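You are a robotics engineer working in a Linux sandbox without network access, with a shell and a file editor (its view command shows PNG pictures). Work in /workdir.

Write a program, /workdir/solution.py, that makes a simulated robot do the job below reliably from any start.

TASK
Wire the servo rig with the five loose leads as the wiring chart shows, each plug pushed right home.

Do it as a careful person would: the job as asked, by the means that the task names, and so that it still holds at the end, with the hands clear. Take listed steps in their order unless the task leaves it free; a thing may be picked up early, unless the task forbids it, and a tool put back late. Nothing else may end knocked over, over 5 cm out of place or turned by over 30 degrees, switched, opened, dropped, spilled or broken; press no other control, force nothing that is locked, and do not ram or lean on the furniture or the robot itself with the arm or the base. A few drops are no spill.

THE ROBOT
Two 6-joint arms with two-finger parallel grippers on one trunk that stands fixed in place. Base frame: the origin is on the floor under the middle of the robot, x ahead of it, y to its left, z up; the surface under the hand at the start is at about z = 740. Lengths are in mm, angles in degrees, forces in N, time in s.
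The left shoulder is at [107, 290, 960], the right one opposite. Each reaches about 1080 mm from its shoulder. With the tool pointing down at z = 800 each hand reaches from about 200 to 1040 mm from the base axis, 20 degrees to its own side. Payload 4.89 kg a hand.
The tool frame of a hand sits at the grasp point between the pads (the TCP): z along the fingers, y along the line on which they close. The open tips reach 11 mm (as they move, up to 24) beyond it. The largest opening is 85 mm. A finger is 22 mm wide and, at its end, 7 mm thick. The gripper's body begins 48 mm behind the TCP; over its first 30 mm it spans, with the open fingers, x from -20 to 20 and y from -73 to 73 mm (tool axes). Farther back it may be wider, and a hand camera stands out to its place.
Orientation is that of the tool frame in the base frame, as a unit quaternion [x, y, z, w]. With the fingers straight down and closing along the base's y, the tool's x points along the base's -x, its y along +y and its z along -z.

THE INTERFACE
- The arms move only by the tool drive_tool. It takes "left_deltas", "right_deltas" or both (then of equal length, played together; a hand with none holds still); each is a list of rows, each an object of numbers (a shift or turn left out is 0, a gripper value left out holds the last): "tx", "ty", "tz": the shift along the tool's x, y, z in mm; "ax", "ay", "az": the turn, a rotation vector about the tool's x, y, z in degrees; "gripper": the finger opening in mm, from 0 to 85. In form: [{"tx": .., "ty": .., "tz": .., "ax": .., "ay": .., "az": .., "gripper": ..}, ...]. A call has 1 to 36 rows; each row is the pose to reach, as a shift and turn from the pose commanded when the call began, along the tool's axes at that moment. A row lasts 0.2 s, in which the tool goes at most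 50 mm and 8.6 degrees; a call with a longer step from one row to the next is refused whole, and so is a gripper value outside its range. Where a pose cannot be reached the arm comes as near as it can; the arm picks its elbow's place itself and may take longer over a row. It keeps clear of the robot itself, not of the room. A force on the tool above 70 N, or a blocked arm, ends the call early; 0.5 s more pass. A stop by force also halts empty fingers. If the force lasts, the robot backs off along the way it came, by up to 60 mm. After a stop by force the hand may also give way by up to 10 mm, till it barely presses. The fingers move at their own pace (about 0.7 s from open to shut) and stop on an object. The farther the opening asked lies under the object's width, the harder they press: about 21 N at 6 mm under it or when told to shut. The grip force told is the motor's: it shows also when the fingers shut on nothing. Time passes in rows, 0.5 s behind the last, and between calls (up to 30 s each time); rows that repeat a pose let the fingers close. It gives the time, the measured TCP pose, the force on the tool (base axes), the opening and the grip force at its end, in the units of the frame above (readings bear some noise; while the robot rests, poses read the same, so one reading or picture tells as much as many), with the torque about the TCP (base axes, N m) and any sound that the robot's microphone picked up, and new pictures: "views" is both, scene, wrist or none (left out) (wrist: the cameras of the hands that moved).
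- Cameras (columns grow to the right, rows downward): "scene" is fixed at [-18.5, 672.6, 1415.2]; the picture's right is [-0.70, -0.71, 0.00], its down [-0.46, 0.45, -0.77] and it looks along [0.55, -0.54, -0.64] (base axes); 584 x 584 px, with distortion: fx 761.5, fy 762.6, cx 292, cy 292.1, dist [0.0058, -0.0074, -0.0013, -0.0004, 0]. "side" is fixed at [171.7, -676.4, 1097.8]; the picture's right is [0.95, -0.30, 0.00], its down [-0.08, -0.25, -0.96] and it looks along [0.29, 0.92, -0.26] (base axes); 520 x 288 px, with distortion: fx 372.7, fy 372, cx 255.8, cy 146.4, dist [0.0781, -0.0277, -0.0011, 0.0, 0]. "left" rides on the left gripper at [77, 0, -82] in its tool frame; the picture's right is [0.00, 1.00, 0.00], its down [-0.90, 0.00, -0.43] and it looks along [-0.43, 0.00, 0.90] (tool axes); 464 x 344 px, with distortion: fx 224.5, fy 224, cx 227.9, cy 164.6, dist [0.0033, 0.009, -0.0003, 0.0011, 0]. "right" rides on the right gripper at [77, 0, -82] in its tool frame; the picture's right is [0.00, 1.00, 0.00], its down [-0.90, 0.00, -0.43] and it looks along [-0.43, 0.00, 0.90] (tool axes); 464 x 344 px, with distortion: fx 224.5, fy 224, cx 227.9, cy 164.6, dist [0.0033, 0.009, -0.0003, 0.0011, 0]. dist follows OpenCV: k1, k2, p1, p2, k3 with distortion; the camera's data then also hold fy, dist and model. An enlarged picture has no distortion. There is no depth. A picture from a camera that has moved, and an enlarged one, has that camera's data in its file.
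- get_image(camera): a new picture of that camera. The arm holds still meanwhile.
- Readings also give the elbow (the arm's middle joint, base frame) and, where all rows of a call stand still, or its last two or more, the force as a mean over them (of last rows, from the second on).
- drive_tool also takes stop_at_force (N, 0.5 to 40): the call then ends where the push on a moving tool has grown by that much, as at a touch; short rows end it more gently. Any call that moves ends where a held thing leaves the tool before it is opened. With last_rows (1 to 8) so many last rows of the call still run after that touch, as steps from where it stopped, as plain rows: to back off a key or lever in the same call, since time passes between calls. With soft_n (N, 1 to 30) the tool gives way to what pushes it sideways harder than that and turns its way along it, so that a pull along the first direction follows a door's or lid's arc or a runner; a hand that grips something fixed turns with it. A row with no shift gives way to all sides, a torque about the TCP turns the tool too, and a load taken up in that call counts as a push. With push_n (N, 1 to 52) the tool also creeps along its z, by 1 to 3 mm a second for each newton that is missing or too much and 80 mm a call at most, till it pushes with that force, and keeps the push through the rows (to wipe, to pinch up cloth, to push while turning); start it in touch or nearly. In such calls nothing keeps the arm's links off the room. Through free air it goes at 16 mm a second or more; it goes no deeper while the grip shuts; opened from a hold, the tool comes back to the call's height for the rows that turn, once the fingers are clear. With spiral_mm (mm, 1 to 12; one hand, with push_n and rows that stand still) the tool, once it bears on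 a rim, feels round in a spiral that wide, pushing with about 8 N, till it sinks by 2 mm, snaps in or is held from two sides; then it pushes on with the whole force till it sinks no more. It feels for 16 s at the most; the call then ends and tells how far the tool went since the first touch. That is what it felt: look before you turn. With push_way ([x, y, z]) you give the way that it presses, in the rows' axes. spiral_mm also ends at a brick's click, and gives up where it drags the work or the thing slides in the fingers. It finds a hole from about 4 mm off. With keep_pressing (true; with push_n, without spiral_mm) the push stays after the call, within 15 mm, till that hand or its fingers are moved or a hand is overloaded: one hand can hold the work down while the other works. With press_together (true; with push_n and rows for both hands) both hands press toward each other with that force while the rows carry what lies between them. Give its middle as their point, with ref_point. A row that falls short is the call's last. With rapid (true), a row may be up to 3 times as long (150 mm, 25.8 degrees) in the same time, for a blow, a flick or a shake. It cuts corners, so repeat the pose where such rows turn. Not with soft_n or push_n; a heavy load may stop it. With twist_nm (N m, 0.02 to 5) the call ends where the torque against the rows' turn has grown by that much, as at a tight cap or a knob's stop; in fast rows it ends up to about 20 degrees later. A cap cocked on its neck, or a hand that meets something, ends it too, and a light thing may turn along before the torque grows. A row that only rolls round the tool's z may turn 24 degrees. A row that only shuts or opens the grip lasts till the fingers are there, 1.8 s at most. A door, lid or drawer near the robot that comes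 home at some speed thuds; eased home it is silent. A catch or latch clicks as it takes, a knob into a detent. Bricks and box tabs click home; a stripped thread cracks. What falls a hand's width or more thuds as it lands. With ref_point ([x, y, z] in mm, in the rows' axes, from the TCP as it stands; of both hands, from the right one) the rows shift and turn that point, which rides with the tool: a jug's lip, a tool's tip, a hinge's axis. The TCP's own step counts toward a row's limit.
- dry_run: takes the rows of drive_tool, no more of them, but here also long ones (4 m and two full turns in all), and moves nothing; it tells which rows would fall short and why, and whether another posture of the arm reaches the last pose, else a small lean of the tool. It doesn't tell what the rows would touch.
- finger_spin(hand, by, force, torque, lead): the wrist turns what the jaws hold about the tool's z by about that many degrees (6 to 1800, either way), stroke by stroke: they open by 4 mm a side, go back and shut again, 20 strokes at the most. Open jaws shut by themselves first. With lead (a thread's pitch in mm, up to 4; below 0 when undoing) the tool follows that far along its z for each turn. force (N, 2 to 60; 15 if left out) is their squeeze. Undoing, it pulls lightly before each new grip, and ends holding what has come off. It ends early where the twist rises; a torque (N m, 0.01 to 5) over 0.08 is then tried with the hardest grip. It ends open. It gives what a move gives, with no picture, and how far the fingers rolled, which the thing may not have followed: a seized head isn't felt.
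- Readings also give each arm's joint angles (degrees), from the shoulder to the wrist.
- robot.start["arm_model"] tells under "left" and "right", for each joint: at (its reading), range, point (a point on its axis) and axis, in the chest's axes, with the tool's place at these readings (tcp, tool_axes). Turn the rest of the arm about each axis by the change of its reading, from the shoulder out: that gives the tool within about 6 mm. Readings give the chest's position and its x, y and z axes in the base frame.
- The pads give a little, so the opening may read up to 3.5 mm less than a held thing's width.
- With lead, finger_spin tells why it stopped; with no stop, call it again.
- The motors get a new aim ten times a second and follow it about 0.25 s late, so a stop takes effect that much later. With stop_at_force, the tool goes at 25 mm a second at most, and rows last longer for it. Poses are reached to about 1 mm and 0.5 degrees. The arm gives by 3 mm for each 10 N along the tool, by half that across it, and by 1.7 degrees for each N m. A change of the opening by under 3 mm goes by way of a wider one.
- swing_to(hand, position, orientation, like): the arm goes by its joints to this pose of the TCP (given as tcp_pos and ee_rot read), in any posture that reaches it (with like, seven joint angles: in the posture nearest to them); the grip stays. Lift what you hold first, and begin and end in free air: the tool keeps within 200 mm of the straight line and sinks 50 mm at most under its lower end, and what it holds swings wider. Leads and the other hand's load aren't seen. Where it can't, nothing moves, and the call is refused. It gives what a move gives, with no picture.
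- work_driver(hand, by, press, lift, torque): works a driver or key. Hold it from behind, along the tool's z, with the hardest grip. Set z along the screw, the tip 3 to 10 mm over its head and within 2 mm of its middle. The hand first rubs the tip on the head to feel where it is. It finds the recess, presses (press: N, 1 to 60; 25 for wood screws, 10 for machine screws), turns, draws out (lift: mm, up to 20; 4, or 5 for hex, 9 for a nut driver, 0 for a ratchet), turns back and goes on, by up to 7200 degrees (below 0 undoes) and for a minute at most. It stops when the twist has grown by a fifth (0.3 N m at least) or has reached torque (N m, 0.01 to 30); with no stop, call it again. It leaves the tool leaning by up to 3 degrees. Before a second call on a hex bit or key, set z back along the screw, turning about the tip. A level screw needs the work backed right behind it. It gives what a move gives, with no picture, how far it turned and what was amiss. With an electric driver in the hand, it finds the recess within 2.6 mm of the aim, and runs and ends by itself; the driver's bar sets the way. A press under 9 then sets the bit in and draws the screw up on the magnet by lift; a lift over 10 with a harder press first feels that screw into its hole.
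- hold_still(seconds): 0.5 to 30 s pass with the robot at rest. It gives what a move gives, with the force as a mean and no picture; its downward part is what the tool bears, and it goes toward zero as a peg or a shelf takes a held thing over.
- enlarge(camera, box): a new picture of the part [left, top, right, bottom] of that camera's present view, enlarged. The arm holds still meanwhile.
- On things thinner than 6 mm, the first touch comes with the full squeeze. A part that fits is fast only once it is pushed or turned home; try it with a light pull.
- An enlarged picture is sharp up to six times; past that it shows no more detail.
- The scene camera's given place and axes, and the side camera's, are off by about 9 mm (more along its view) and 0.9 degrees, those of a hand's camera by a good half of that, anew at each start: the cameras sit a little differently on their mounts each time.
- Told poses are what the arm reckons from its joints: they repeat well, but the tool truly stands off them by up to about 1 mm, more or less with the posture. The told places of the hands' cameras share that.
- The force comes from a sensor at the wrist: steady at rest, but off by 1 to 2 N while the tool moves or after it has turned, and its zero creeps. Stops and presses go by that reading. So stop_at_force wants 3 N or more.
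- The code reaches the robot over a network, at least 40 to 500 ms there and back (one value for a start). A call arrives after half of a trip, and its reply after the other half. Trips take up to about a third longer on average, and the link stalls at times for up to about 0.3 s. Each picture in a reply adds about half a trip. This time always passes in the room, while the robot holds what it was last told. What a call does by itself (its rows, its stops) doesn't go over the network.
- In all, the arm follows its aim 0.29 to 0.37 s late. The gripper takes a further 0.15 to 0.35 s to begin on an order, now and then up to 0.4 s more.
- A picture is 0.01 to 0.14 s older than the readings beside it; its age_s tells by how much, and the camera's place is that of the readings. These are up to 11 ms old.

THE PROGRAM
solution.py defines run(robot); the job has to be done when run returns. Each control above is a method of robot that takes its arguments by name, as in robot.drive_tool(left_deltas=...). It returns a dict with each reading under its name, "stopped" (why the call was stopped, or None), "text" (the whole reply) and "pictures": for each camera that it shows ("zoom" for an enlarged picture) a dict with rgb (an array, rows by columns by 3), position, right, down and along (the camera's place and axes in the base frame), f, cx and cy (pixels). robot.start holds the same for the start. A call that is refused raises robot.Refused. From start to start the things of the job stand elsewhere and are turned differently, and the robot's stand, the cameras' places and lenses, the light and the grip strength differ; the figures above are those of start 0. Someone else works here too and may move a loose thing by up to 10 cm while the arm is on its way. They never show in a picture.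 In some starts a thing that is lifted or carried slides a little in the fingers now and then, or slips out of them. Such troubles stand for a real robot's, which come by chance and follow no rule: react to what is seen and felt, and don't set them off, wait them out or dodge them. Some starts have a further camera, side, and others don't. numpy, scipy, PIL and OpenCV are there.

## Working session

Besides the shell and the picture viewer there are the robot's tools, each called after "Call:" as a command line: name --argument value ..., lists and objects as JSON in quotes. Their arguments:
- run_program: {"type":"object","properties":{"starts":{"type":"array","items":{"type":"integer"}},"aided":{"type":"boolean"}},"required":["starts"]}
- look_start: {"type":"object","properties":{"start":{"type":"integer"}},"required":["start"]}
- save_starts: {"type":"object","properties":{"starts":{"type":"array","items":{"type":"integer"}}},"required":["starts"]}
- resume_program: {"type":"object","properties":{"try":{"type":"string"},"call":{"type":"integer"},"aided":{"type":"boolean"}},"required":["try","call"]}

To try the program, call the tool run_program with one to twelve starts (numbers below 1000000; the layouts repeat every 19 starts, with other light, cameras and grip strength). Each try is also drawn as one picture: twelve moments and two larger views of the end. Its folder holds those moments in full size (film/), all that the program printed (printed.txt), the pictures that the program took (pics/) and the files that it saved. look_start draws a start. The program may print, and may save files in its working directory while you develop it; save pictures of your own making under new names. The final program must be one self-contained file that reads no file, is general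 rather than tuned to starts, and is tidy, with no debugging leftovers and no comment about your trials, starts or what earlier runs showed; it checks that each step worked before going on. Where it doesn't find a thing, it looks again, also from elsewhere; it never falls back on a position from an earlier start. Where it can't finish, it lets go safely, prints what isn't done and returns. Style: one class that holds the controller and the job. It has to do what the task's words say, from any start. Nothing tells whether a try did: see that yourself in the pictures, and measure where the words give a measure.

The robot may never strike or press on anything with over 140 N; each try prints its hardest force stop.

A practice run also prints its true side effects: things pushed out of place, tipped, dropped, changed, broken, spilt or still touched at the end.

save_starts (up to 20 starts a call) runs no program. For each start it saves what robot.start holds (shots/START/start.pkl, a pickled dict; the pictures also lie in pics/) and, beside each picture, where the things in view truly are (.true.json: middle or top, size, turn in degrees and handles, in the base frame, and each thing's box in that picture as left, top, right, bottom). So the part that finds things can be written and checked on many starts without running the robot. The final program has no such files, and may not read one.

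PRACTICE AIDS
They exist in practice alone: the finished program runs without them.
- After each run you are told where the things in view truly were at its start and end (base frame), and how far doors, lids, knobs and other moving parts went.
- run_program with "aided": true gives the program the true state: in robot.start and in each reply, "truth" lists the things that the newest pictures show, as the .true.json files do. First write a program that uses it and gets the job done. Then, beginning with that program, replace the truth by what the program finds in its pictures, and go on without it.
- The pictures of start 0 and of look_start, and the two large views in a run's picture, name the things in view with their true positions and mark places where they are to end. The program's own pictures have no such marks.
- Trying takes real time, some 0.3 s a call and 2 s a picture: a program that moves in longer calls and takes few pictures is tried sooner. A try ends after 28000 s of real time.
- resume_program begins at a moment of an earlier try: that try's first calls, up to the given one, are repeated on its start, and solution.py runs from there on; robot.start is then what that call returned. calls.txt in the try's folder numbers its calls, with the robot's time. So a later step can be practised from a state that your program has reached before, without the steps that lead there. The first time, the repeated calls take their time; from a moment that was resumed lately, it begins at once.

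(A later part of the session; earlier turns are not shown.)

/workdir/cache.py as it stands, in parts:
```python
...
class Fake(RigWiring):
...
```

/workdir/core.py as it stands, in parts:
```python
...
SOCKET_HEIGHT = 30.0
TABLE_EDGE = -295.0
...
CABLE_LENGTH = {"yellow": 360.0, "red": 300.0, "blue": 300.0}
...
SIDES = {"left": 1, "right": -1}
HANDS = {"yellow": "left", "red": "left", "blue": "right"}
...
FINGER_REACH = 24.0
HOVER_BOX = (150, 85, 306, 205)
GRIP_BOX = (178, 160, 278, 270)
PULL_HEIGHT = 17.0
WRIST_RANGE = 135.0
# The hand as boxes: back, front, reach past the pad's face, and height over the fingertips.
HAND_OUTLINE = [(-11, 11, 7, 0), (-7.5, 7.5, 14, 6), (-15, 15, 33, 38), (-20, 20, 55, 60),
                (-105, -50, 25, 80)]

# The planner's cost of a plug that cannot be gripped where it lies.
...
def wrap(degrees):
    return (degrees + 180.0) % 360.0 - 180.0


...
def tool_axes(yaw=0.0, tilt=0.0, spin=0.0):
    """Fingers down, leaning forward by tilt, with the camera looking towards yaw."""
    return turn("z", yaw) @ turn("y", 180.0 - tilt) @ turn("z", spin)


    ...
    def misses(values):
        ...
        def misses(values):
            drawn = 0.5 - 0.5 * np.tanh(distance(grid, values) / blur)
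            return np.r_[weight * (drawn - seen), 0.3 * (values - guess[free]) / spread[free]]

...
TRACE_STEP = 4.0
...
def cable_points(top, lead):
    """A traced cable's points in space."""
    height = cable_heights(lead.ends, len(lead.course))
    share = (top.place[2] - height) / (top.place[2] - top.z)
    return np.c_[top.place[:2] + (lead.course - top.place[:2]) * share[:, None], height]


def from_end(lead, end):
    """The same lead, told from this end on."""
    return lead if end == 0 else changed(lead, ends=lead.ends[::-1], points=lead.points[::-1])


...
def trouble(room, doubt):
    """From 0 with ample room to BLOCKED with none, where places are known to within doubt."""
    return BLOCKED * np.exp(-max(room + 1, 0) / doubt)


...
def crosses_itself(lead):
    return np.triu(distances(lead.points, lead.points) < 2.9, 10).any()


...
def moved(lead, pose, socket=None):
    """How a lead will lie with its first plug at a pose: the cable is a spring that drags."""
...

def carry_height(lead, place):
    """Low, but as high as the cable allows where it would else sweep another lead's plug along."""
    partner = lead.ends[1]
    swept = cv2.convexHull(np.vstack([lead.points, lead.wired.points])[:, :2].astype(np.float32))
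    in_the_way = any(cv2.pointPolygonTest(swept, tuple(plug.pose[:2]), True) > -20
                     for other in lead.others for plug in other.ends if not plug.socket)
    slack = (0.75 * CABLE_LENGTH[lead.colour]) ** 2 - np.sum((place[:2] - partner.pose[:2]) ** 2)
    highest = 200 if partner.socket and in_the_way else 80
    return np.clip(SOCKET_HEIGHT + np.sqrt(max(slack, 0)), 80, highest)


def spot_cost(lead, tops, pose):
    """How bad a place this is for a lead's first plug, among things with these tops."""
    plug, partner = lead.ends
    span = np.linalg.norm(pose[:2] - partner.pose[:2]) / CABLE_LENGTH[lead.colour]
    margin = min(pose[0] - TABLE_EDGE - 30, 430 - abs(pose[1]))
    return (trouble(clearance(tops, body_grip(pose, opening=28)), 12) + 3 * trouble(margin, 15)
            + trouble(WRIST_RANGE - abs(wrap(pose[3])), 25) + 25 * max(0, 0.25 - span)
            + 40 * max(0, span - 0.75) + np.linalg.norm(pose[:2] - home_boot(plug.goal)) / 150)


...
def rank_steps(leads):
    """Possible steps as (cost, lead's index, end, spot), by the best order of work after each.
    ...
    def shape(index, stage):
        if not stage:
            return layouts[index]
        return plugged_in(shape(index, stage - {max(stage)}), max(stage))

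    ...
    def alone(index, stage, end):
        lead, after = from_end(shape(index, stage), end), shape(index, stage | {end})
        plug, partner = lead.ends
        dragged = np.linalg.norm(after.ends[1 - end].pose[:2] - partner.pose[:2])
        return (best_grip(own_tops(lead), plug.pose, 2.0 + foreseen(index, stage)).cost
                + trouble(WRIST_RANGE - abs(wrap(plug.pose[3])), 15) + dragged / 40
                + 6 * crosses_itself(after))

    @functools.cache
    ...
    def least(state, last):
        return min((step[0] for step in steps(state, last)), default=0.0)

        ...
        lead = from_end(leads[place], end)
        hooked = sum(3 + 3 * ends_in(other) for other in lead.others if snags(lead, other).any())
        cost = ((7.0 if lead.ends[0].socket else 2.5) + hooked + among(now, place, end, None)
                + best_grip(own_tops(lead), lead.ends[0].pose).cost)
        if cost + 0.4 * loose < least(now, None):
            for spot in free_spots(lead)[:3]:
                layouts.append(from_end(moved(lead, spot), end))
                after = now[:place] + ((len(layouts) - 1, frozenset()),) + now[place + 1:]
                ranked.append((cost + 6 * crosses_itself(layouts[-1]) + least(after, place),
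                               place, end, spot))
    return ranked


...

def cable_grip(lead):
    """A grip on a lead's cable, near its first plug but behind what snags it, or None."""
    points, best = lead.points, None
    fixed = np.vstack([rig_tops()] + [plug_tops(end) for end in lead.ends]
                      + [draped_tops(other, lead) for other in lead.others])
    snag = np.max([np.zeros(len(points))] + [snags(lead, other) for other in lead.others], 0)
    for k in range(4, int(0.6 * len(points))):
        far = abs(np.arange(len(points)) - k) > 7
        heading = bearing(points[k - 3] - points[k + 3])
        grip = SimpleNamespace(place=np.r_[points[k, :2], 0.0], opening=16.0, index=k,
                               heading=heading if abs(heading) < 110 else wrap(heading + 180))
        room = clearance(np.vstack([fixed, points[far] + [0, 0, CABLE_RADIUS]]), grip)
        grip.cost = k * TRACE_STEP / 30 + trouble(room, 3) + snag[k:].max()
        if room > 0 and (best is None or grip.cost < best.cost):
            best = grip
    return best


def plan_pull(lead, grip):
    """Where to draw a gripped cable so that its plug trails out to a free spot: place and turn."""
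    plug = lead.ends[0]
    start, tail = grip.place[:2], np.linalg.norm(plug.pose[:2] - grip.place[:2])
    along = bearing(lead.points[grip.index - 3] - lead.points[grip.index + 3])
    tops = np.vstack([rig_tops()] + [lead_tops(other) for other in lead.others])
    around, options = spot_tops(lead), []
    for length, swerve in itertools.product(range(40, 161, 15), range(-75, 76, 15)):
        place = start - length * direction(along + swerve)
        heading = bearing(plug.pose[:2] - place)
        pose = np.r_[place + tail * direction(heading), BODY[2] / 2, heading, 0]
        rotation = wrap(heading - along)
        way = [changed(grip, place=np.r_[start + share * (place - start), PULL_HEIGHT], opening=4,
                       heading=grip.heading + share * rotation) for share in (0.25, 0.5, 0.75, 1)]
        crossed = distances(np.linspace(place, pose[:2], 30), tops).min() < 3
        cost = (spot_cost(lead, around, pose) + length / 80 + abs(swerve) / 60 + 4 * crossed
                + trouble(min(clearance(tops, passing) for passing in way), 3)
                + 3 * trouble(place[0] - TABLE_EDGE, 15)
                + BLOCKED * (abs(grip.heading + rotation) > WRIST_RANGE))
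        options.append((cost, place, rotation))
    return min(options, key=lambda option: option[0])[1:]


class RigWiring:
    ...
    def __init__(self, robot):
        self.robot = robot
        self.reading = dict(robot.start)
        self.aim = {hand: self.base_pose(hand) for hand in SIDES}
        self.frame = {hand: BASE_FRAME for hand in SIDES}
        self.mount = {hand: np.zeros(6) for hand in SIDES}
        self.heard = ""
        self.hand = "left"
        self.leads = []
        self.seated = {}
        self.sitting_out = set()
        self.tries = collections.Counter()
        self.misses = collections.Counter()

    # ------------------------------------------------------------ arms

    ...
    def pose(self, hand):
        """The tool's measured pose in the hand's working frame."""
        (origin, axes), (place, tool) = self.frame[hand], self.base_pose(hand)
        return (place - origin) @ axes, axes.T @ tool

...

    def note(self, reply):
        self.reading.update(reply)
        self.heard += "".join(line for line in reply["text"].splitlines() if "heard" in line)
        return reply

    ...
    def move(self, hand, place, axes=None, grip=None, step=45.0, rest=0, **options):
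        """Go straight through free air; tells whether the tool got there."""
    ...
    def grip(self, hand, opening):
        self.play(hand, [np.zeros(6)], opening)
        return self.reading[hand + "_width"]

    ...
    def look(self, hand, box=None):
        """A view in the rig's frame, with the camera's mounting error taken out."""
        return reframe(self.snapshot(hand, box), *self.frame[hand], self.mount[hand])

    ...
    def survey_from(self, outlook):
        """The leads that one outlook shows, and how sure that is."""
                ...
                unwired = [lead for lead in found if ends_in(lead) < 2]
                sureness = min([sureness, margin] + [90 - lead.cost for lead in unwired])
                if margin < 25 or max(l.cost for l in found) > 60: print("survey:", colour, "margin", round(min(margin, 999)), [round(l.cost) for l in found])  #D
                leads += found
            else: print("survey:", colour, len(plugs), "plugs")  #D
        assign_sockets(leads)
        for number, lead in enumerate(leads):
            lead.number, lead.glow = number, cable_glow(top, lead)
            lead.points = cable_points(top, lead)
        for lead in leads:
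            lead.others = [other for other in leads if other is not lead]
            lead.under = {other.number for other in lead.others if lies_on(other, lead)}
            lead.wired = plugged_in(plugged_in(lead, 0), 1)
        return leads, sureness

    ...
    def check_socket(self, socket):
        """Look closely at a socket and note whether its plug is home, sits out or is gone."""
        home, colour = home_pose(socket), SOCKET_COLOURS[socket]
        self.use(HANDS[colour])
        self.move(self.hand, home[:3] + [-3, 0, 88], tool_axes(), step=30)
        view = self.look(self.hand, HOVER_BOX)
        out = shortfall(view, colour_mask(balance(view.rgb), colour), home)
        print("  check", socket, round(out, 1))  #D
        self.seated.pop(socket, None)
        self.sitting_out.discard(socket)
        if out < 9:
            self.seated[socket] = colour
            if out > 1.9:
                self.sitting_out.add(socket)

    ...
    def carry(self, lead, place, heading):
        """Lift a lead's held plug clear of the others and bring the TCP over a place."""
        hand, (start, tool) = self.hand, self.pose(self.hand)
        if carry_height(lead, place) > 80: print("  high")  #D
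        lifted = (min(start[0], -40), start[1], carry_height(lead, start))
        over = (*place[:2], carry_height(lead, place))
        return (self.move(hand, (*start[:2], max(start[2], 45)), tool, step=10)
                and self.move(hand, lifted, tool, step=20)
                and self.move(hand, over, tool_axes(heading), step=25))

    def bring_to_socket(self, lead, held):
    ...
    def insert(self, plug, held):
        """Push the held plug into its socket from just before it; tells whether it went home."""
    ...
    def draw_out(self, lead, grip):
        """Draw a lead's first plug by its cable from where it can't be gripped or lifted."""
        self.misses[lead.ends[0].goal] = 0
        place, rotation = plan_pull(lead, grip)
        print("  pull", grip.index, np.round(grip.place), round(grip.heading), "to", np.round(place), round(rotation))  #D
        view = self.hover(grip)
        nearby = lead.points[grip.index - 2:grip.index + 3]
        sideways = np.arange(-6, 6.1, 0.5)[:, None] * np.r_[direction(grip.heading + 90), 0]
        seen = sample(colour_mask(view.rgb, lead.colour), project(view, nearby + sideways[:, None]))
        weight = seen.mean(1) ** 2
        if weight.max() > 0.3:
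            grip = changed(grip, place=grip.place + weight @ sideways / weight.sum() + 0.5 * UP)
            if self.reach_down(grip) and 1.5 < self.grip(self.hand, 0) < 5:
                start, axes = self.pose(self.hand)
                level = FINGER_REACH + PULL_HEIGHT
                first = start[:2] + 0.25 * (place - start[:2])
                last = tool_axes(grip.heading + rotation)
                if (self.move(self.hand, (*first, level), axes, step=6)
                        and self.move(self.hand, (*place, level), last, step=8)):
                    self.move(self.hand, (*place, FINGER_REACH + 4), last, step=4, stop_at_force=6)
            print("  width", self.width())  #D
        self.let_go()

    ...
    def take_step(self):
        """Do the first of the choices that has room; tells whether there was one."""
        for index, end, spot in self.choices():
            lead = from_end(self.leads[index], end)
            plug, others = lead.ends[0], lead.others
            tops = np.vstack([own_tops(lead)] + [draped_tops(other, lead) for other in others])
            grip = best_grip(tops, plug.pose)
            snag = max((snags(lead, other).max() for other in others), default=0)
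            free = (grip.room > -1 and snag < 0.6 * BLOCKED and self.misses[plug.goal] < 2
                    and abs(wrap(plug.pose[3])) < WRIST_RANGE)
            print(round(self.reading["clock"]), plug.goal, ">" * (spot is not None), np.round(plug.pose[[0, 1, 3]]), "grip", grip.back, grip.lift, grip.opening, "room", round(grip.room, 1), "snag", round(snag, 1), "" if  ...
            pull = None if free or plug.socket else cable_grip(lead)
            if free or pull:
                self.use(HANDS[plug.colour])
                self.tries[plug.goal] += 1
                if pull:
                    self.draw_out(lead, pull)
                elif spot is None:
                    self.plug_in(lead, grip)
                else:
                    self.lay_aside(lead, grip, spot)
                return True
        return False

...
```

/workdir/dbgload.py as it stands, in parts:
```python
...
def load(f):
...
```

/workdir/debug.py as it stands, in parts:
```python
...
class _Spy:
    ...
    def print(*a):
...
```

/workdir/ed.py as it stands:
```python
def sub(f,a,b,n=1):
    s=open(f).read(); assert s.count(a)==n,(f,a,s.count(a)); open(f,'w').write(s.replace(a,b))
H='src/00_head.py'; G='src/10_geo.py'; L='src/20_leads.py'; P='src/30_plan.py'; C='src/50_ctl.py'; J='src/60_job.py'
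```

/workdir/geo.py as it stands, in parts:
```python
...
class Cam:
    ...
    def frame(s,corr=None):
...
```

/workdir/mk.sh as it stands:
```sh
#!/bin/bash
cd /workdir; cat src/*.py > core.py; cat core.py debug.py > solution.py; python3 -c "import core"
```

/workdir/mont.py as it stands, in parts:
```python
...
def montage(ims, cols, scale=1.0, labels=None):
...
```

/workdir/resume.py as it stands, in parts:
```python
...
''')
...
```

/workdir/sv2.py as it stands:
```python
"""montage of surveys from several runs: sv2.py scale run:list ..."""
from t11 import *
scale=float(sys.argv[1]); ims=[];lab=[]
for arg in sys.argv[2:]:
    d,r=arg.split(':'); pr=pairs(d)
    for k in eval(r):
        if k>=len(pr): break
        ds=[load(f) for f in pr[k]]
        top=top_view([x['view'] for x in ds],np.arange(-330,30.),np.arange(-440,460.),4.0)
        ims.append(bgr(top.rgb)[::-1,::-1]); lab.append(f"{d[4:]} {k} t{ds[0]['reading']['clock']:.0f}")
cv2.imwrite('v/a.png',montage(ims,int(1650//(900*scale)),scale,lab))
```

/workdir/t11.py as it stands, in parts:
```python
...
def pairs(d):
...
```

View /workdir/v/a.png

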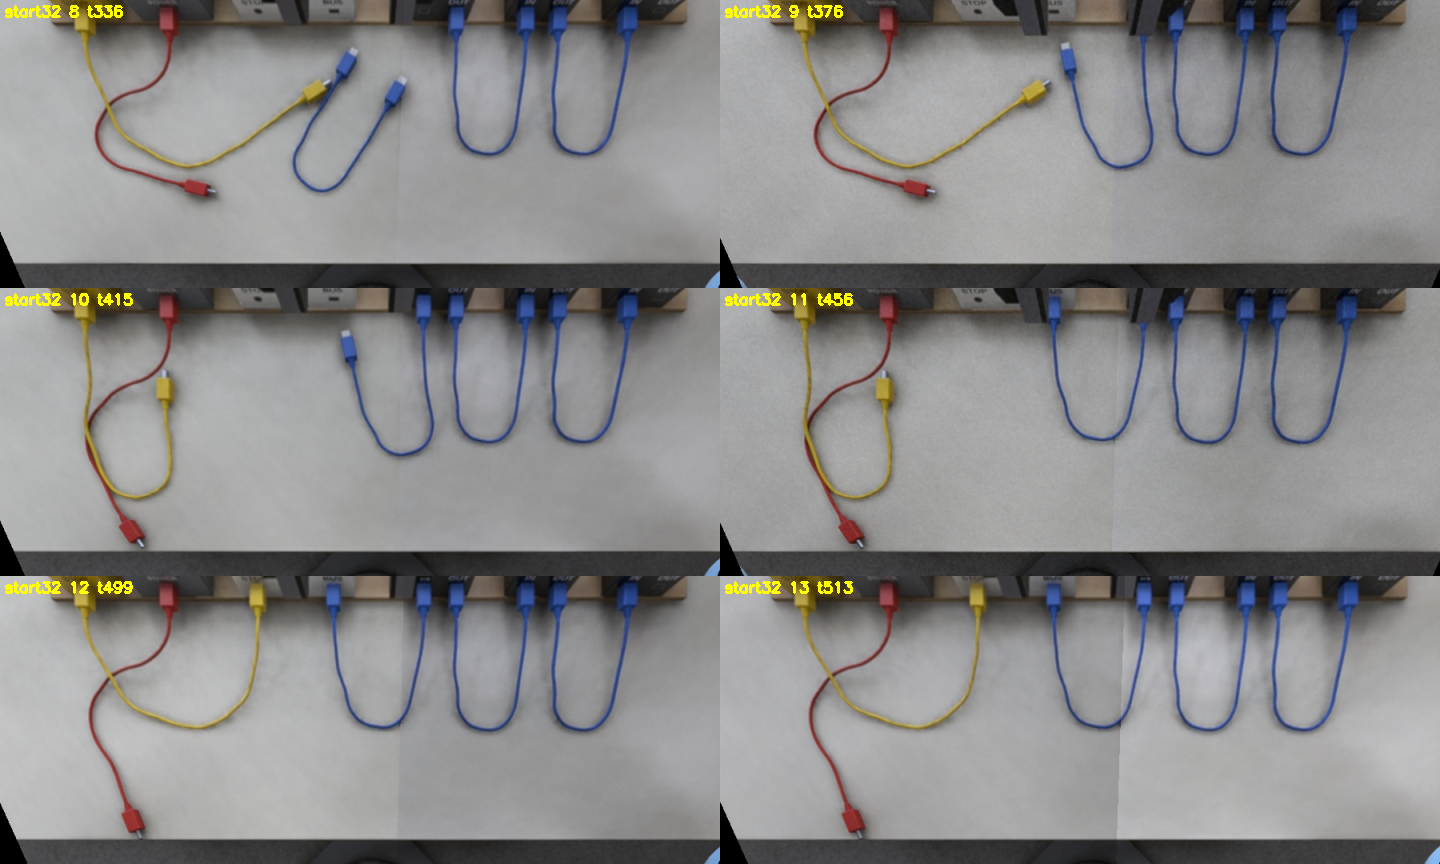

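```bash
cd /workdir && cp -r src src_020 && python3 - <<'E'
from ed import *
sub(H,'''HOVER_BOX = (150, 85, 306, 205)
''','''HOVER_BOX = (150, 85, 306, 205)
SOCKET_BOX = (150, 35, 306, 155)
''')
sub(H,'''WRIST_RANGE = 135.0
''','''WRIST_RANGE = 135.0
# How near a hand can work on the table: to its arm's first joint, and ahead of the trunk.
NEAREST_TO_PIVOT = 283.0
NEAREST_AHEAD = 245.0
''')
sub(P,'''def carry_height(lead, place):
    """Low, but as high as the cable allows where it would else sweep another lead's plug along."""
    partner = lead.ends[1]
    swept = cv2.convexHull(np.vstack([lead.points, lead.wired.points])[:, :2].astype(np.float32))
    in_the_way = any(cv2.pointPolygonTest(swept, tuple(plug.pose[:2]), True) > -20
                     for other in lead.others for plug in other.ends if not plug.socket)
    slack = (0.75 * CABLE_LENGTH[lead.colour]) ** 2 - np.sum((place[:2] - partner.pose[:2]) ** 2)
    highest = 200 if partner.socket and in_the_way else 80
    return np.clip(SOCKET_HEIGHT + np.sqrt(max(slack, 0)), 80, highest)
''','''def sweeps_plug(lead, after):
    """Whether another lead's loose plug lies where this cable passes on its way to a new shape."""
    swept = cv2.convexHull(np.vstack([lead.points, after.points])[:, :2].astype(np.float32))
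    return any(cv2.pointPolygonTest(swept, tuple(plug.pose[:2]), True) > -20
               for other in lead.others for plug in other.ends if not plug.socket)


def carry_heights(lead, start, pose):
    """Low, but as high as the cable allows where it would else sweep another lead's plug along."""
    partner = lead.ends[1]
    spans = np.linalg.norm([start[:2], pose[:2]] - partner.pose[:2], axis=1)
    slack = np.maximum((0.75 * CABLE_LENGTH[lead.colour]) ** 2 - spans ** 2, 0)
    highest = 200 if partner.socket and sweeps_plug(lead, moved(lead, pose)) else 80
    return np.clip(SOCKET_HEIGHT + np.sqrt(slack), 80, highest)
''')
sub(P,'''    margin = min(pose[0] - TABLE_EDGE - 30, 430 - abs(pose[1]))
''','''    margin = min(pose[0] - TABLE_EDGE - 30, 430 - abs(pose[1]), lead.reach(pose))
''')
sub(P,'''                + trouble(WRIST_RANGE - abs(wrap(plug.pose[3])), 15) + dragged / 40
                + 6 * crosses_itself(after))
''','''                + trouble(min(WRIST_RANGE - abs(wrap(plug.pose[3])), lead.reach(plug.pose)), 15)
                + dragged / 40 + 6 * crosses_itself(after))
''')
sub(P,'''                ranked.append((cost + 6 * crosses_itself(layouts[-1]) + least(after, place),
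                               place, end, spot))
''','''                risk = 6 * crosses_itself(layouts[-1]) + 1.5 * sweeps_plug(lead, layouts[-1])
                ranked.append((cost + risk + least(after, place), place, end, spot))
''')
sub(P,'''def cable_grip(lead):
    """A grip on a lead's cable, near its first plug but behind what snags it, or None."""
''','''def cable_grip(lead, missed):
    """A grip on a lead's cable, near its first plug but behind what snags it, or None.

    It keeps off the places where a grip has missed before.
    """
''')
sub(P,'''        grip.cost = k * TRACE_STEP / 30 + trouble(room, 3) + snag[k:].max()
        if room > 0 and (best is None or grip.cost < best.cost):
''','''        grip.cost = (k * TRACE_STEP / 30 + trouble(room, 3) + snag[k:].max()
                     + sum(trouble(np.linalg.norm(grip.place - place), 15) for place in missed))
        if min(room, lead.reach(grip.place)) > 0 and (best is None or grip.cost < best.cost):
''')
sub(P,'''                + 3 * trouble(place[0] - TABLE_EDGE, 15)
''','''                + 3 * trouble(min(place[0] - TABLE_EDGE, lead.reach(place)), 15)
''')
sub(C,'''        self.misses = collections.Counter()
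''','''        self.misses = collections.Counter()
        self.missed_pulls = []
''')
sub(C,'''    def note(self, reply):
''','''    def reach(self, hand, place):
        """How far a place on the table is from those that are too near the robot for the hand."""
        origin, axes = self.frame[hand]
        place = (origin + axes[:, :2] @ place[:2] - self.reading["chest position"])[:2]
        pivot = self.robot.start["arm_model"][hand]["point"][0][:2]
        return min(np.linalg.norm(place - pivot) - NEAREST_TO_PIVOT, place[0] - NEAREST_AHEAD)

    def note(self, reply):
''')
sub(J,'''            lead.points = cable_points(top, lead)
''','''            lead.points = cable_points(top, lead)
            lead.reach = functools.partial(self.reach, HANDS[lead.colour])
''')
sub(J,'''        self.move(self.hand, home[:3] + [-3, 0, 88], tool_axes(), step=30)
        view = self.look(self.hand, HOVER_BOX)
''','''        self.move(self.hand, home[:3] + [38, 0, 110], tool_axes(), step=30)
        view = self.look(self.hand, SOCKET_BOX)
''')
sub(J,'''        if carry_height(lead, place) > 80: print("  high")  #D
        lifted = (min(start[0], -40), start[1], carry_height(lead, start))
        over = (*place[:2], carry_height(lead, place))
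        return (self.move(hand, (*start[:2], max(start[2], 45)), tool, step=10)
                and self.move(hand, lifted, tool, step=20)
                and self.move(hand, over, tool_axes(heading), step=25))
''','''        first, last = carry_heights(lead, start, np.r_[place, heading, 0])
        if max(first, last) > 80: print("  high")  #D
        return (self.move(hand, (*start[:2], max(start[2], 45)), tool, step=10)
                and self.move(hand, (min(start[0], -40), start[1], first), tool, step=20)
                and self.move(hand, (*place[:2], last), tool_axes(heading), step=25))
''')
sub(J,'''        self.misses[lead.ends[0].goal] = 0
        place, rotation = plan_pull(lead, grip)
''','''        self.misses[lead.ends[0].goal] = 0
        self.missed_pulls.append(grip.place)
        place, rotation = plan_pull(lead, grip)
''')
sub(J,'''                    self.move(self.hand, (*place, FINGER_REACH + 4), last, step=4, stop_at_force=6)
''','''                    self.move(self.hand, (*place, FINGER_REACH + 4), last, step=4, stop_at_force=6)
                    self.missed_pulls.clear()
''')
sub(J,'''                    and abs(wrap(plug.pose[3])) < WRIST_RANGE)
''','''                    and abs(wrap(plug.pose[3])) < WRIST_RANGE and lead.reach(plug.pose) > -10)
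''')
sub(J,'''cable_grip(lead)
''','''cable_grip(lead, self.missed_pulls)
''')
E
./mk.sh; cat t12.py; cat dbgload.py; cat t11.py | head -60; ls runs/020_start32/*survey* | tr '\n' ' ' | sed 's/runs.020_start32.//g'
```

```text
"""replan on recorded surveys: t12.py run:range"""
from cache import *
import time
from t11 import pairs
np.set_printoptions(suppress=True,precision=1)
for arg in sys.argv[1:]:
    d,r=arg.split(':'); pr=pairs(d)
    for k in eval(r):
        if k>=len(pr): break
        leads,_=Fake([load(f) for f in pr[k]]).survey_from(None)
        t=time.time(); R=sorted(rank_steps(leads),key=lambda s:s[0])
        print(d,k,{l.ends[0].goal[:12]:[leads[u].ends[0].goal[:12] for u in l.under] for l in leads if l.under},'\n    ',[(round(float(c),1),leads[i].ends[e].goal+'>'*(s is not None)) for c,i,e,s in R[:4]],round(time.time()-t,1))
import pickle,cv2,glob,numpy as np
import core
from mont import montage
def load(f):
    d=pickle.load(open(f,'rb'))
    for p in d['pictures'].values(): p['rgb']=cv2.imdecode(p['rgb'],1)
    d['hand']=d['kw'].get('camera'); d['raw']=core.make_view(list(d['pictures'].values())[0])
    if 'frame' in d and d['hand'] in d['frame']: d['view']=core.reframe(d['raw'],*d['frame'][d['hand']],d['mount'][d['hand']])
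    return d
def bgr(rgb): return np.ascontiguousarray(np.clip(rgb,0,255).astype(np.uint8)[...,::-1])
"""crossings with glow: t11.py out run:range ..."""
from dbgload import *
from core import *
import sys
def pairs(d):
    fs=sorted(glob.glob('runs/'+d+"/p*_survey.pkl"),key=lambda f:int(f.split("/p")[-1].split("_")[0]))
    return list(zip(fs[::2],fs[1::2]))
def analyse(ds):
    top=top_view([x['view'] for x in ds],np.arange(-400.,30),np.arange(-520.,520),4.0)
    masks={c:colour_mask(top.rgb,c)*(top.xs[:,None]<-2) for c in TIP_LENGTH}
    out=[]
    for c,m in masks.items():
        P=[SimpleNamespace(colour=c,pose=home_pose(s),socket=s) for s,cc in ds[0]['seated'].items() if cc==c]
        P=[p for p in P if shortfall(top,m,p.pose)<6]
        n=6 if c=='blue' else 2
        P+=[SimpleNamespace(colour=c,pose=p,socket=None) for p in find_plugs(top,m,n-len(P),P)]
        if len(P)==n: out+=trace_leads(top,masks,c,P,[])[0]
    return top,out
if __name__=='__main__':
  ims=[];lab=[]
  for arg in sys.argv[2:]:
    d,r=arg.split(':'); pr=pairs(d)
    for k in eval(r):
        if k>=len(pr): break
        ds=[load(f) for f in pr[k]]; top,leads=analyse(ds)
        for l in leads: l.glow=cable_glow(top,l)
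        for a,b in itertools.combinations(leads,2):
            near=distances(a.course,b.course)<2.9
            L,n=ndimage.label(near,np.ones((3,3)))
            for q in range(1,n+1):
                i,j=np.nonzero(L==q); ga,gb=a.glow[i].min(),b.glow[j].min()
                x,y=a.course[i].mean(0)
                print(d,k,a.colour,b.colour,round(ga,2),round(gb,2),len(i))
                if a.colour==b.colour or min(ga,gb)>0.4 or max(ga,gb)<0.6:
                    t=top_view([v['view'] for v in ds],np.arange(x-25,x+25.,.25),np.arange(y-25,y+25.,.25),4.0)
                    im=bgr(t.rgb); w=a if ga>gb else b
                    for p in w.course:
                        if 14<np.hypot(p[0]-x,p[1]-y): cv2.circle(im,(int((p[1]-y+25)*4),int((p[0]-x+25)*4)),1,(255,255,255),-1)
                    ims.append(im[::-1,::-1].copy()); lab.append(f"{ga:.2f} {gb:.2f}")
  pickle.dump((ims,lab),open(sys.argv[1],'wb'))
p036_survey.pkl p037_survey.pkl p051_survey.pkl p052_survey.pkl p054_survey.pkl p055_survey.pkl p077_survey.pkl p078_survey.pkl p100_survey.pkl p101_survey.pkl p123_survey.pkl p124_survey.pkl p146_survey.pkl p147_survey.pkl p170_survey.pkl p171_survey.pkl p192_survey.pkl p193_survey.pkl p216_survey.pkl p217_survey.pkl p235_survey.pkl p236_survey.pkl p259_survey.pkl p260_survey.pkl p285_survey.pkl p286_survey.pkl p293_survey.pkl p294_survey.pkl p301_survey.pkl p302_survey.pkl p309_survey.pkl p310_survey.pkl p317_survey.pkl p318_survey.pkl p325_survey.pkl p326_survey.pkl p333_survey.pkl p334_survey.pkl p341_survey.pkl p342_survey.pkl p349_survey.pkl p350_survey.pkl p357_survey.pkl p358_survey.pkl p365_survey.pkl p366_survey.pkl p373_survey.pkl p374_survey.pkl p381_survey.pkl p382_survey.pkl 
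```

```bash
cd /workdir && cat cache.py | head -40; sed -n 1,8p runs/020_start32/calls.txt | cut -c1-200
```

```text
"""cache the traced leads of all surveys of some runs"""
from dbgload import *
from core import *
import sys,os
class Fake(RigWiring):
    def __init__(s,ds): s.ds=list(ds); s.hand=ds[0]['hand']; s.seated=dict(ds[0].get('seated',{})); s.leads=[]
    def check_socket(s,k): print('  would check',k)
    def move(s,*a,**k): pass
    def look(s,h,box): return s.ds.pop(0)['view']
def surveys(d):
    fs=sorted(glob.glob(d+'/p*_survey.pkl')); return list(zip(fs[::2],fs[1::2]))
if __name__=='__main__':
  for d in sys.argv[1:]:
    out=[]
    for pr in surveys(d)[:10]:
        out.append(Fake([load(f) for f in pr]).survey_from(None)[0])
    pickle.dump(out,open(d+'/leads.cache','wb'))
1 3.0 s drive_tool
2 5.0 s drive_tool
3 5.0 s enlarge
4 6.5 s drive_tool
5 6.5 s enlarge
6 8.9 s drive_tool
7 9.0 s enlarge
8 12.7 s drive_tool
```

View /workdir/start0/pics/000_side.png

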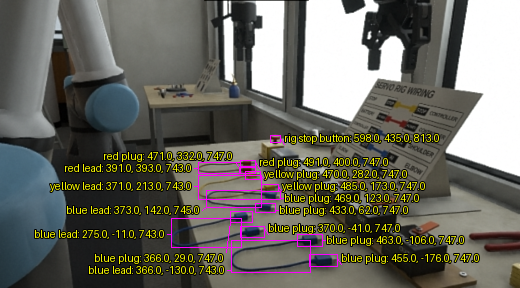

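```bash
cd /workdir && python3 - <<'E'
import pickle,cv2,numpy as np,core
from mont import montage
ims=[];lab=[]
for k in (0,13,5,9):
    s=pickle.load(open(f'shots/{k}/start.pkl','rb'))
    ims.append(np.ascontiguousarray(s['pictures']['scene']['rgb'][...,::-1])); lab.append(str(k))
cv2.imwrite('v/a.png',montage(ims,2,1.2,lab))
E
python3 - <<'E'
import sys; sys.path.insert(0,'/workdir')
from ed import *
import os; os.chdir('/workdir')
sub('cache.py',"s.leads=[]\n","s.leads=[]; s.frame=ds[0]['frame']; s.reading=ds[0]['reading']; s.robot=SimpleNamespace(start={'arm_model':{h:{'point':[[60,420*v,0]]} for h,v in SIDES.items()}})\n")
E
export OMP_NUM_THREADS=1 OPENBLAS_NUM_THREADS=1; python3 t12.py "020_start32:0,2,6,7,8,9,12"
```

```text
020_start32 0 {'SHOULDER IN': ['CONTROLLER S']} 
     [(12.2, 'CONTROLLER POWER>'), (15.2, 'STOP>'), (15.3, 'STOP>'), (16.3, 'CONTROLLER POWER>')] 11.2
020_start32 2 {'SHOULDER IN': ['STOP']} 
     [(11.0, 'ELBOW IN'), (11.3, 'SHOULDER OUT'), (11.6, 'BATTERY POWER>'), (11.7, 'BATTERY POWER>')] 8.1
020_start32 6 {'SHOULDER IN': ['CONTROLLER S']} 
     [(9.6, 'BATTERY POWER'), (9.7, 'BATTERY POWER>'), (9.7, 'BATTERY POWER>'), (10.3, 'CONTROLLER POWER>')] 2.6
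020_start32 7 {'SHOULDER IN': ['STOP']} 
     [(7.6, 'STOP'), (9.4, 'STOP>'), (10.1, 'SHOULDER IN'), (10.6, 'STOP>')] 1.0
020_start32 8 {'BATTERY POWE': ['STOP']} 
     [(9.2, 'SHOULDER IN'), (10.9, 'CONTROLLER BUS>'), (11.1, 'CONTROLLER BUS>'), (11.2, 'CONTROLLER BUS')] 1.8
  would check SHOULDER IN
020_start32 9 {'BATTERY POWE': ['STOP']} 
     [(5.9, 'CONTROLLER STOP>'), (6.6, 'CONTROLLER STOP'), (9.1, 'CONTROLLER STOP>'), (9.3, 'CONTROLLER BUS>')] 0.5
020_start32 12 {'BATTERY POWE': ['STOP']} 
     [(2.6, 'CONTROLLER POWER>'), (2.6, 'CONTROLLER POWER>'), (4.0, 'CONTROLLER POWER>'), (10.0, 'CONTROLLER POWER')] 1.5
```

View /workdir/v/a.png

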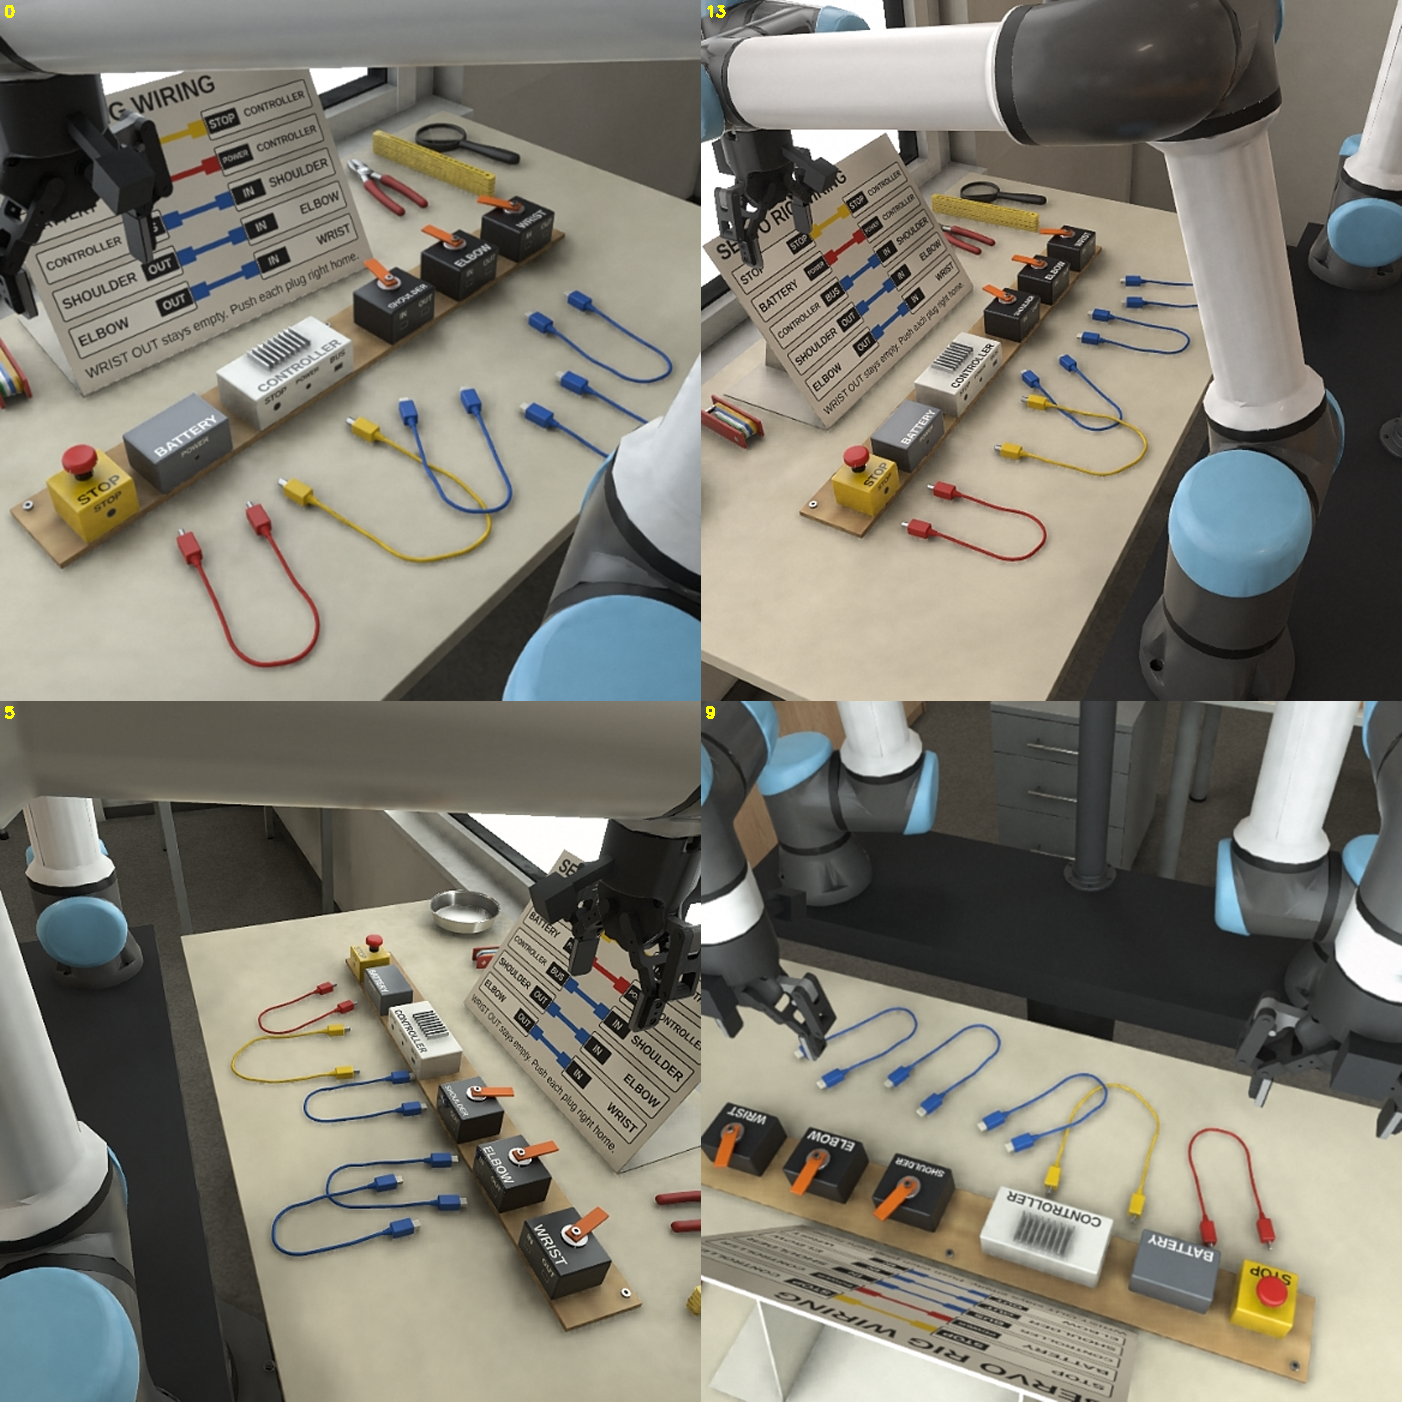

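```bash
cd /workdir && export OMP_NUM_THREADS=1 OPENBLAS_NUM_THREADS=1; cat > t14.py <<'E'
from cache import *
from t11 import pairs
np.set_printoptions(suppress=True,precision=0)
pr=pairs('020_start32')
leads,_=Fake([load(f) for f in pr[9]]).survey_from(None)
R=sorted(rank_steps(leads),key=lambda s:s[0])
for c,i,e,s in R[:4]:
    l=from_end(leads[i],e)
    if s is None: continue
    a=moved(l,s); print(c,l.ends[0].goal,s,sweeps_plug(l,a)); print(a.points[::8,:2].T)
    swept = cv2.convexHull(np.vstack([l.points, a.points])[:, :2].astype(np.float32))
    print([(p.pose[:2],cv2.pointPolygonTest(swept, tuple(p.pose[:2]), True)) for o in l.others for p in o.ends if not p.socket])
E
python3 t14.py
```

```text
  would check SHOULDER IN
5.940550557955566 CONTROLLER STOP [-120.  259.    7.  -23.    0.] False
[[-141. -169. -195. -218. -231. -224. -200. -170. -140. -113.  -87.  -61.]
 [ 268.  280.  295.  315.  342.  370.  387.  392.  389.  375.  360.  345.]]
[(array([-206.,  213.]), -26.341066577296843), (array([-49.,  24.]), -82.22944057429312)]
9.119373746826817 CONTROLLER STOP [-70. 187.   7. -44.   0.] False
[[ -86. -111. -139. -166. -190. -203. -196. -177. -150. -120.  -90.  -61.]
 [ 203.  220.  233.  247.  265.  291.  320.  343.  357.  357.  352.  343.]]
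[(array([-206.,  213.]), -27.653465467313833), (array([-49.,  24.]), -82.22944057429312)]
9.335465469737551 CONTROLLER BUS [-70. -14.   7.  16.   0.] False
[[ -92. -122. -151. -177. -188. -171. -143. -115.  -88.  -59.]
 [ -20.  -28.  -38.  -55.  -81. -105. -108.  -94.  -81.  -70.]]
[(array([-87.,  66.]), -49.61086516225766), (array([-206.,  213.]), -222.67222403544352)]
```

```bash
cd /workdir && python3 - <<'E'
from ed import *
sub(P,"tuple(plug.pose[:2]), True) > -20","tuple(plug.pose[:2]), True) > -30")
E
export OMP_NUM_THREADS=1 OPENBLAS_NUM_THREADS=1; python3 resume.py runs/020_start32 283 8
```

```text
runs/020_start32/p285_survey.pkl left {'ELBOW IN': 'blue', 'SHOULDER OUT': 'blue', 'ELBOW OUT': 'blue', 'WRIST IN': 'blue', 'BATTERY POWER': 'red', 'STOP': 'yellow', 'CONTROLLER BUS': 'blue', 'SHOULDER IN': 'blue', 'CONTROLLER STOP': 'yellow'}
```

Call:
resume_program --try "020_start32" --call 283 --aided true

```text
start 32: the program ran to its end; ended at 750 s after 133 calls; force stops 1, the hardest at 70 N; side effects: none; picture: runs/023_start32/film.png
truly, at the start (base frame, mm): yellow lead middle [310.0, 115.0, 744.0]; yellow plug middle [411.0, 183.0, 747.0], turned -84.0 degrees; yellow plug middle [424.0, 73.0, 747.0], turned -83.0 degrees; red lead middle [360.0, 314.0, 743.0]; red plug middle [451.0, 356.0, 747.0], turned -86.0 degrees; red plug middle [456.0, 286.0, 747.0], turned -86.0 degrees; blue lead middle [358.0, 44.0, 743.0]; blue plug middle [456.0, 27.0, 747.0], turned -120.0 degrees; blue plug middle [420.0, -33.0, 747.0], turned -120.0 degrees; blue lead middle [327.0, -157.0, 743.0]; blue plug middle [414.0, -109.0, 747.0], turned -82.0 degrees; blue plug middle [424.0, -179.0, 747.0], turned -82.0 degrees;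 blue lead middle [314.0, -306.0, 743.0]; blue plug middle [387.0, -239.0, 747.0], turned -68.0 degrees; blue plug middle [413.0, -303.0, 747.0], turned -68.0 degrees; rig stop button middle [548.0, 335.0, 813.0], slid to -0.0 (shut 0.0, open 5.0)
truly, at the end (base frame, mm): yellow lead middle [411.0, 218.0, 772.0]; yellow plug middle [497.0, 335.0, 770.0], turned -90.0 degrees; yellow plug middle [497.0, 130.0, 770.0], turned -90.0 degrees; red lead middle [432.0, 155.0, 777.0]; red plug middle [497.0, 234.0, 770.0], turned -88.0 degrees; red plug middle [497.0, 85.0, 770.0], turned 90.0 degrees; blue lead middle [406.0, -13.0, 756.0]; blue plug middle [496.0, 40.0, 770.0], turned -90.0 degrees; blue plug middle [496.0, -66.0, 770.0], turned -90.0 degrees; blue lead middle [405.0, -146.0, 756.0]; blue plug middle [496.0, -104.0, 770.0], turned -90.0 degrees; blue plug middle [496.0, -186.0, 770.0], turned -90.0 degrees; blue lead middle [405.0, -265.0, 756.0]; blue plug middle [496.0, -224.0, 770.0], turned -90.0 degrees; blue plug middle [496.0, -306.0, 770.0], turned -90.0 degrees
truly, parts that move: rig stop button slides from 0 (shut) to 5 (open) mm: -0 at the start, -0 to -0 on the way, -0 at the end
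```

```bash
cd /workdir && cat runs/023_start32/log.txt; export OMP_NUM_THREADS=1 OPENBLAS_NUM_THREADS=1; python3 sv2.py 0.8 "023_start32:range(10)"
```

```text
  ranked [(2.5, 'CONTROLLER POWER>'), (2.6, 'CONTROLLER POWER>'), (2.6, 'CONTROLLER POWER>')]
499 CONTROLLER POWER > [-276.  291. -158.] grip 3 2.0 28 room 31.4 snag 0.0 NOT FREE
  pull 22 [-176.  341.    0.] 26 to [-32. 411.] 0
STOPPED 291 move<reach_down<draw_out<take_step stopped in row 7 (left hand): the force on the tool changed by as much as was asked; the commanded pose now li
  down [-0.3 -0.3  2.4] [-0.6 -0.4  0.3]
STOPPED 292 grip<draw_out<take_step<run stopped in row 1 (left hand): the force on the tool passed its limit at 70 N (the readings are from after the 
  width 3.0
  ranked [(2.5, 'CONTROLLER POWER>'), (2.6, 'CONTROLLER POWER>'), (2.6, 'CONTROLLER POWER>')]
531 CONTROLLER POWER > [-133.  375. -173.] grip 3 2.0 28 room 30.3 snag 0.0 NOT FREE
  pull 6 [-87. 382.   0.] 10 to [-51. 399.] 6
STOPPED 305 move<reach_down<draw_out<take_step stopped in row 7 (left hand): the force on the tool changed by as much as was asked; the commanded pose now li
  down [0.7 0.1 1.5] [-0.1 -0.4  0.4]
  width 3.0
  ranked [(3.5, 'CONTROLLER POWER>'), (3.6, 'CONTROLLER POWER>'), (15.6, 'CONTROLLER POWER>')]
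562 CONTROLLER POWER > [-121.  364. -157.] grip 3 2.0 28 room 20.6 snag 0.0 NOT FREE
  pull 6 [-77. 383.   0.] 26 to [-87. 437.] 40
STOPPED 319 move<reach_down<draw_out<take_step stopped in row 7 (left hand): the force on the tool changed by as much as was asked; the commanded pose now li
  down [ 0.1 -0.5  1.6] [-0.1  0.3  1.1]
  width 2.7
  ranked [(5.6, 'CONTROLLER POWER>'), (5.6, 'CONTROLLER POWER>'), (7.0, 'CONTROLLER POWER>')]
592 CONTROLLER POWER > [-88. 378.  58.] grip 3 5.2 28 room 16.2 snag 0.0 
  hover [ 0.6  0.2  0.  -0.9  0. ] 0.95
  down [ 0.3  0.  -0.2] [0.1 0.1 0.5]
  width 14.1
  lay down at [-195.  123.    7.  -34.    0.]
survey: red margin 999 [77]
  ranked [(4.7, 'CONTROLLER POWER')]
621 CONTROLLER POWER  [-194.  128.  -63.] grip 3 2.0 28 room 7.8 snag 1.5 
  hover [ 1.2 -4.6  0.  -5.2  0. ] 1.0
  down [ 0.1  0.2 -0.2] [-0.1 -0.5  0.5]
  width 21.3
  roll over -1.0 [-195.  111.    7.  -37.    0.]
survey: red margin 999 [72]
  ranked [(5.9, 'CONTROLLER POWER')]
647 CONTROLLER POWER  [-207.  152.  -86.] grip 3 2.0 28 room 14.7 snag 1.5 
  hover [ 0.8 -3.4  0.  -2.1  0. ] 1.0
  down [ 0.4 -0.4 -0.4] [0.1 0.  0.5]
  width 20.1
survey: red margin 999 [72]
  ranked [(6.9, 'CONTROLLER POWER')]
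669 CONTROLLER POWER  [-207.  152.  -86.] grip 3 2.0 28 room 17.1 snag 1.5 
  hover [ 0.2 -3.5  0.  -2.   0. ] 1.0
  down [-0.6  0.   0.1] [ 0.  -0.1 -0.1]
  width 16.0
  slide -0.1 [2.2 2.1 1. ]
  push -5.0 [-8.  -0.1 -0.5] [-5.1  3.6  1.6] 
  push 6.5 [-2.4 -0.3 -3.4] [-23.7   1.1  -2.1] 
  lay down at [-145.   87.    7.  -44.    0.]
survey: red margin 999 [71]
  ranked [(7.7, 'CONTROLLER POWER')]
713 CONTROLLER POWER  [-152.   92.  -55.] grip 3 2.0 28 room 7.8 snag 1.5 
  hover [0.8 0.4 0.  0.4 0. ] 1.0
  down [ 0.5 -0.8 -0.1] [-0.2 -0.3 -0.1]
  width 16.3
  slide 0.2 [1.3 0.9 0.2]
  push -5.0 [-6.4  0.3 -1.6] [-2.8  1.2 -1.1] 
  push 6.5 [ 1.2  0.2 -1.6] [-15.    2.2   2.1] heard: snap
  check CONTROLLER POWER 1.1
survey: red margin 999 [69]
seated 10 set()
```

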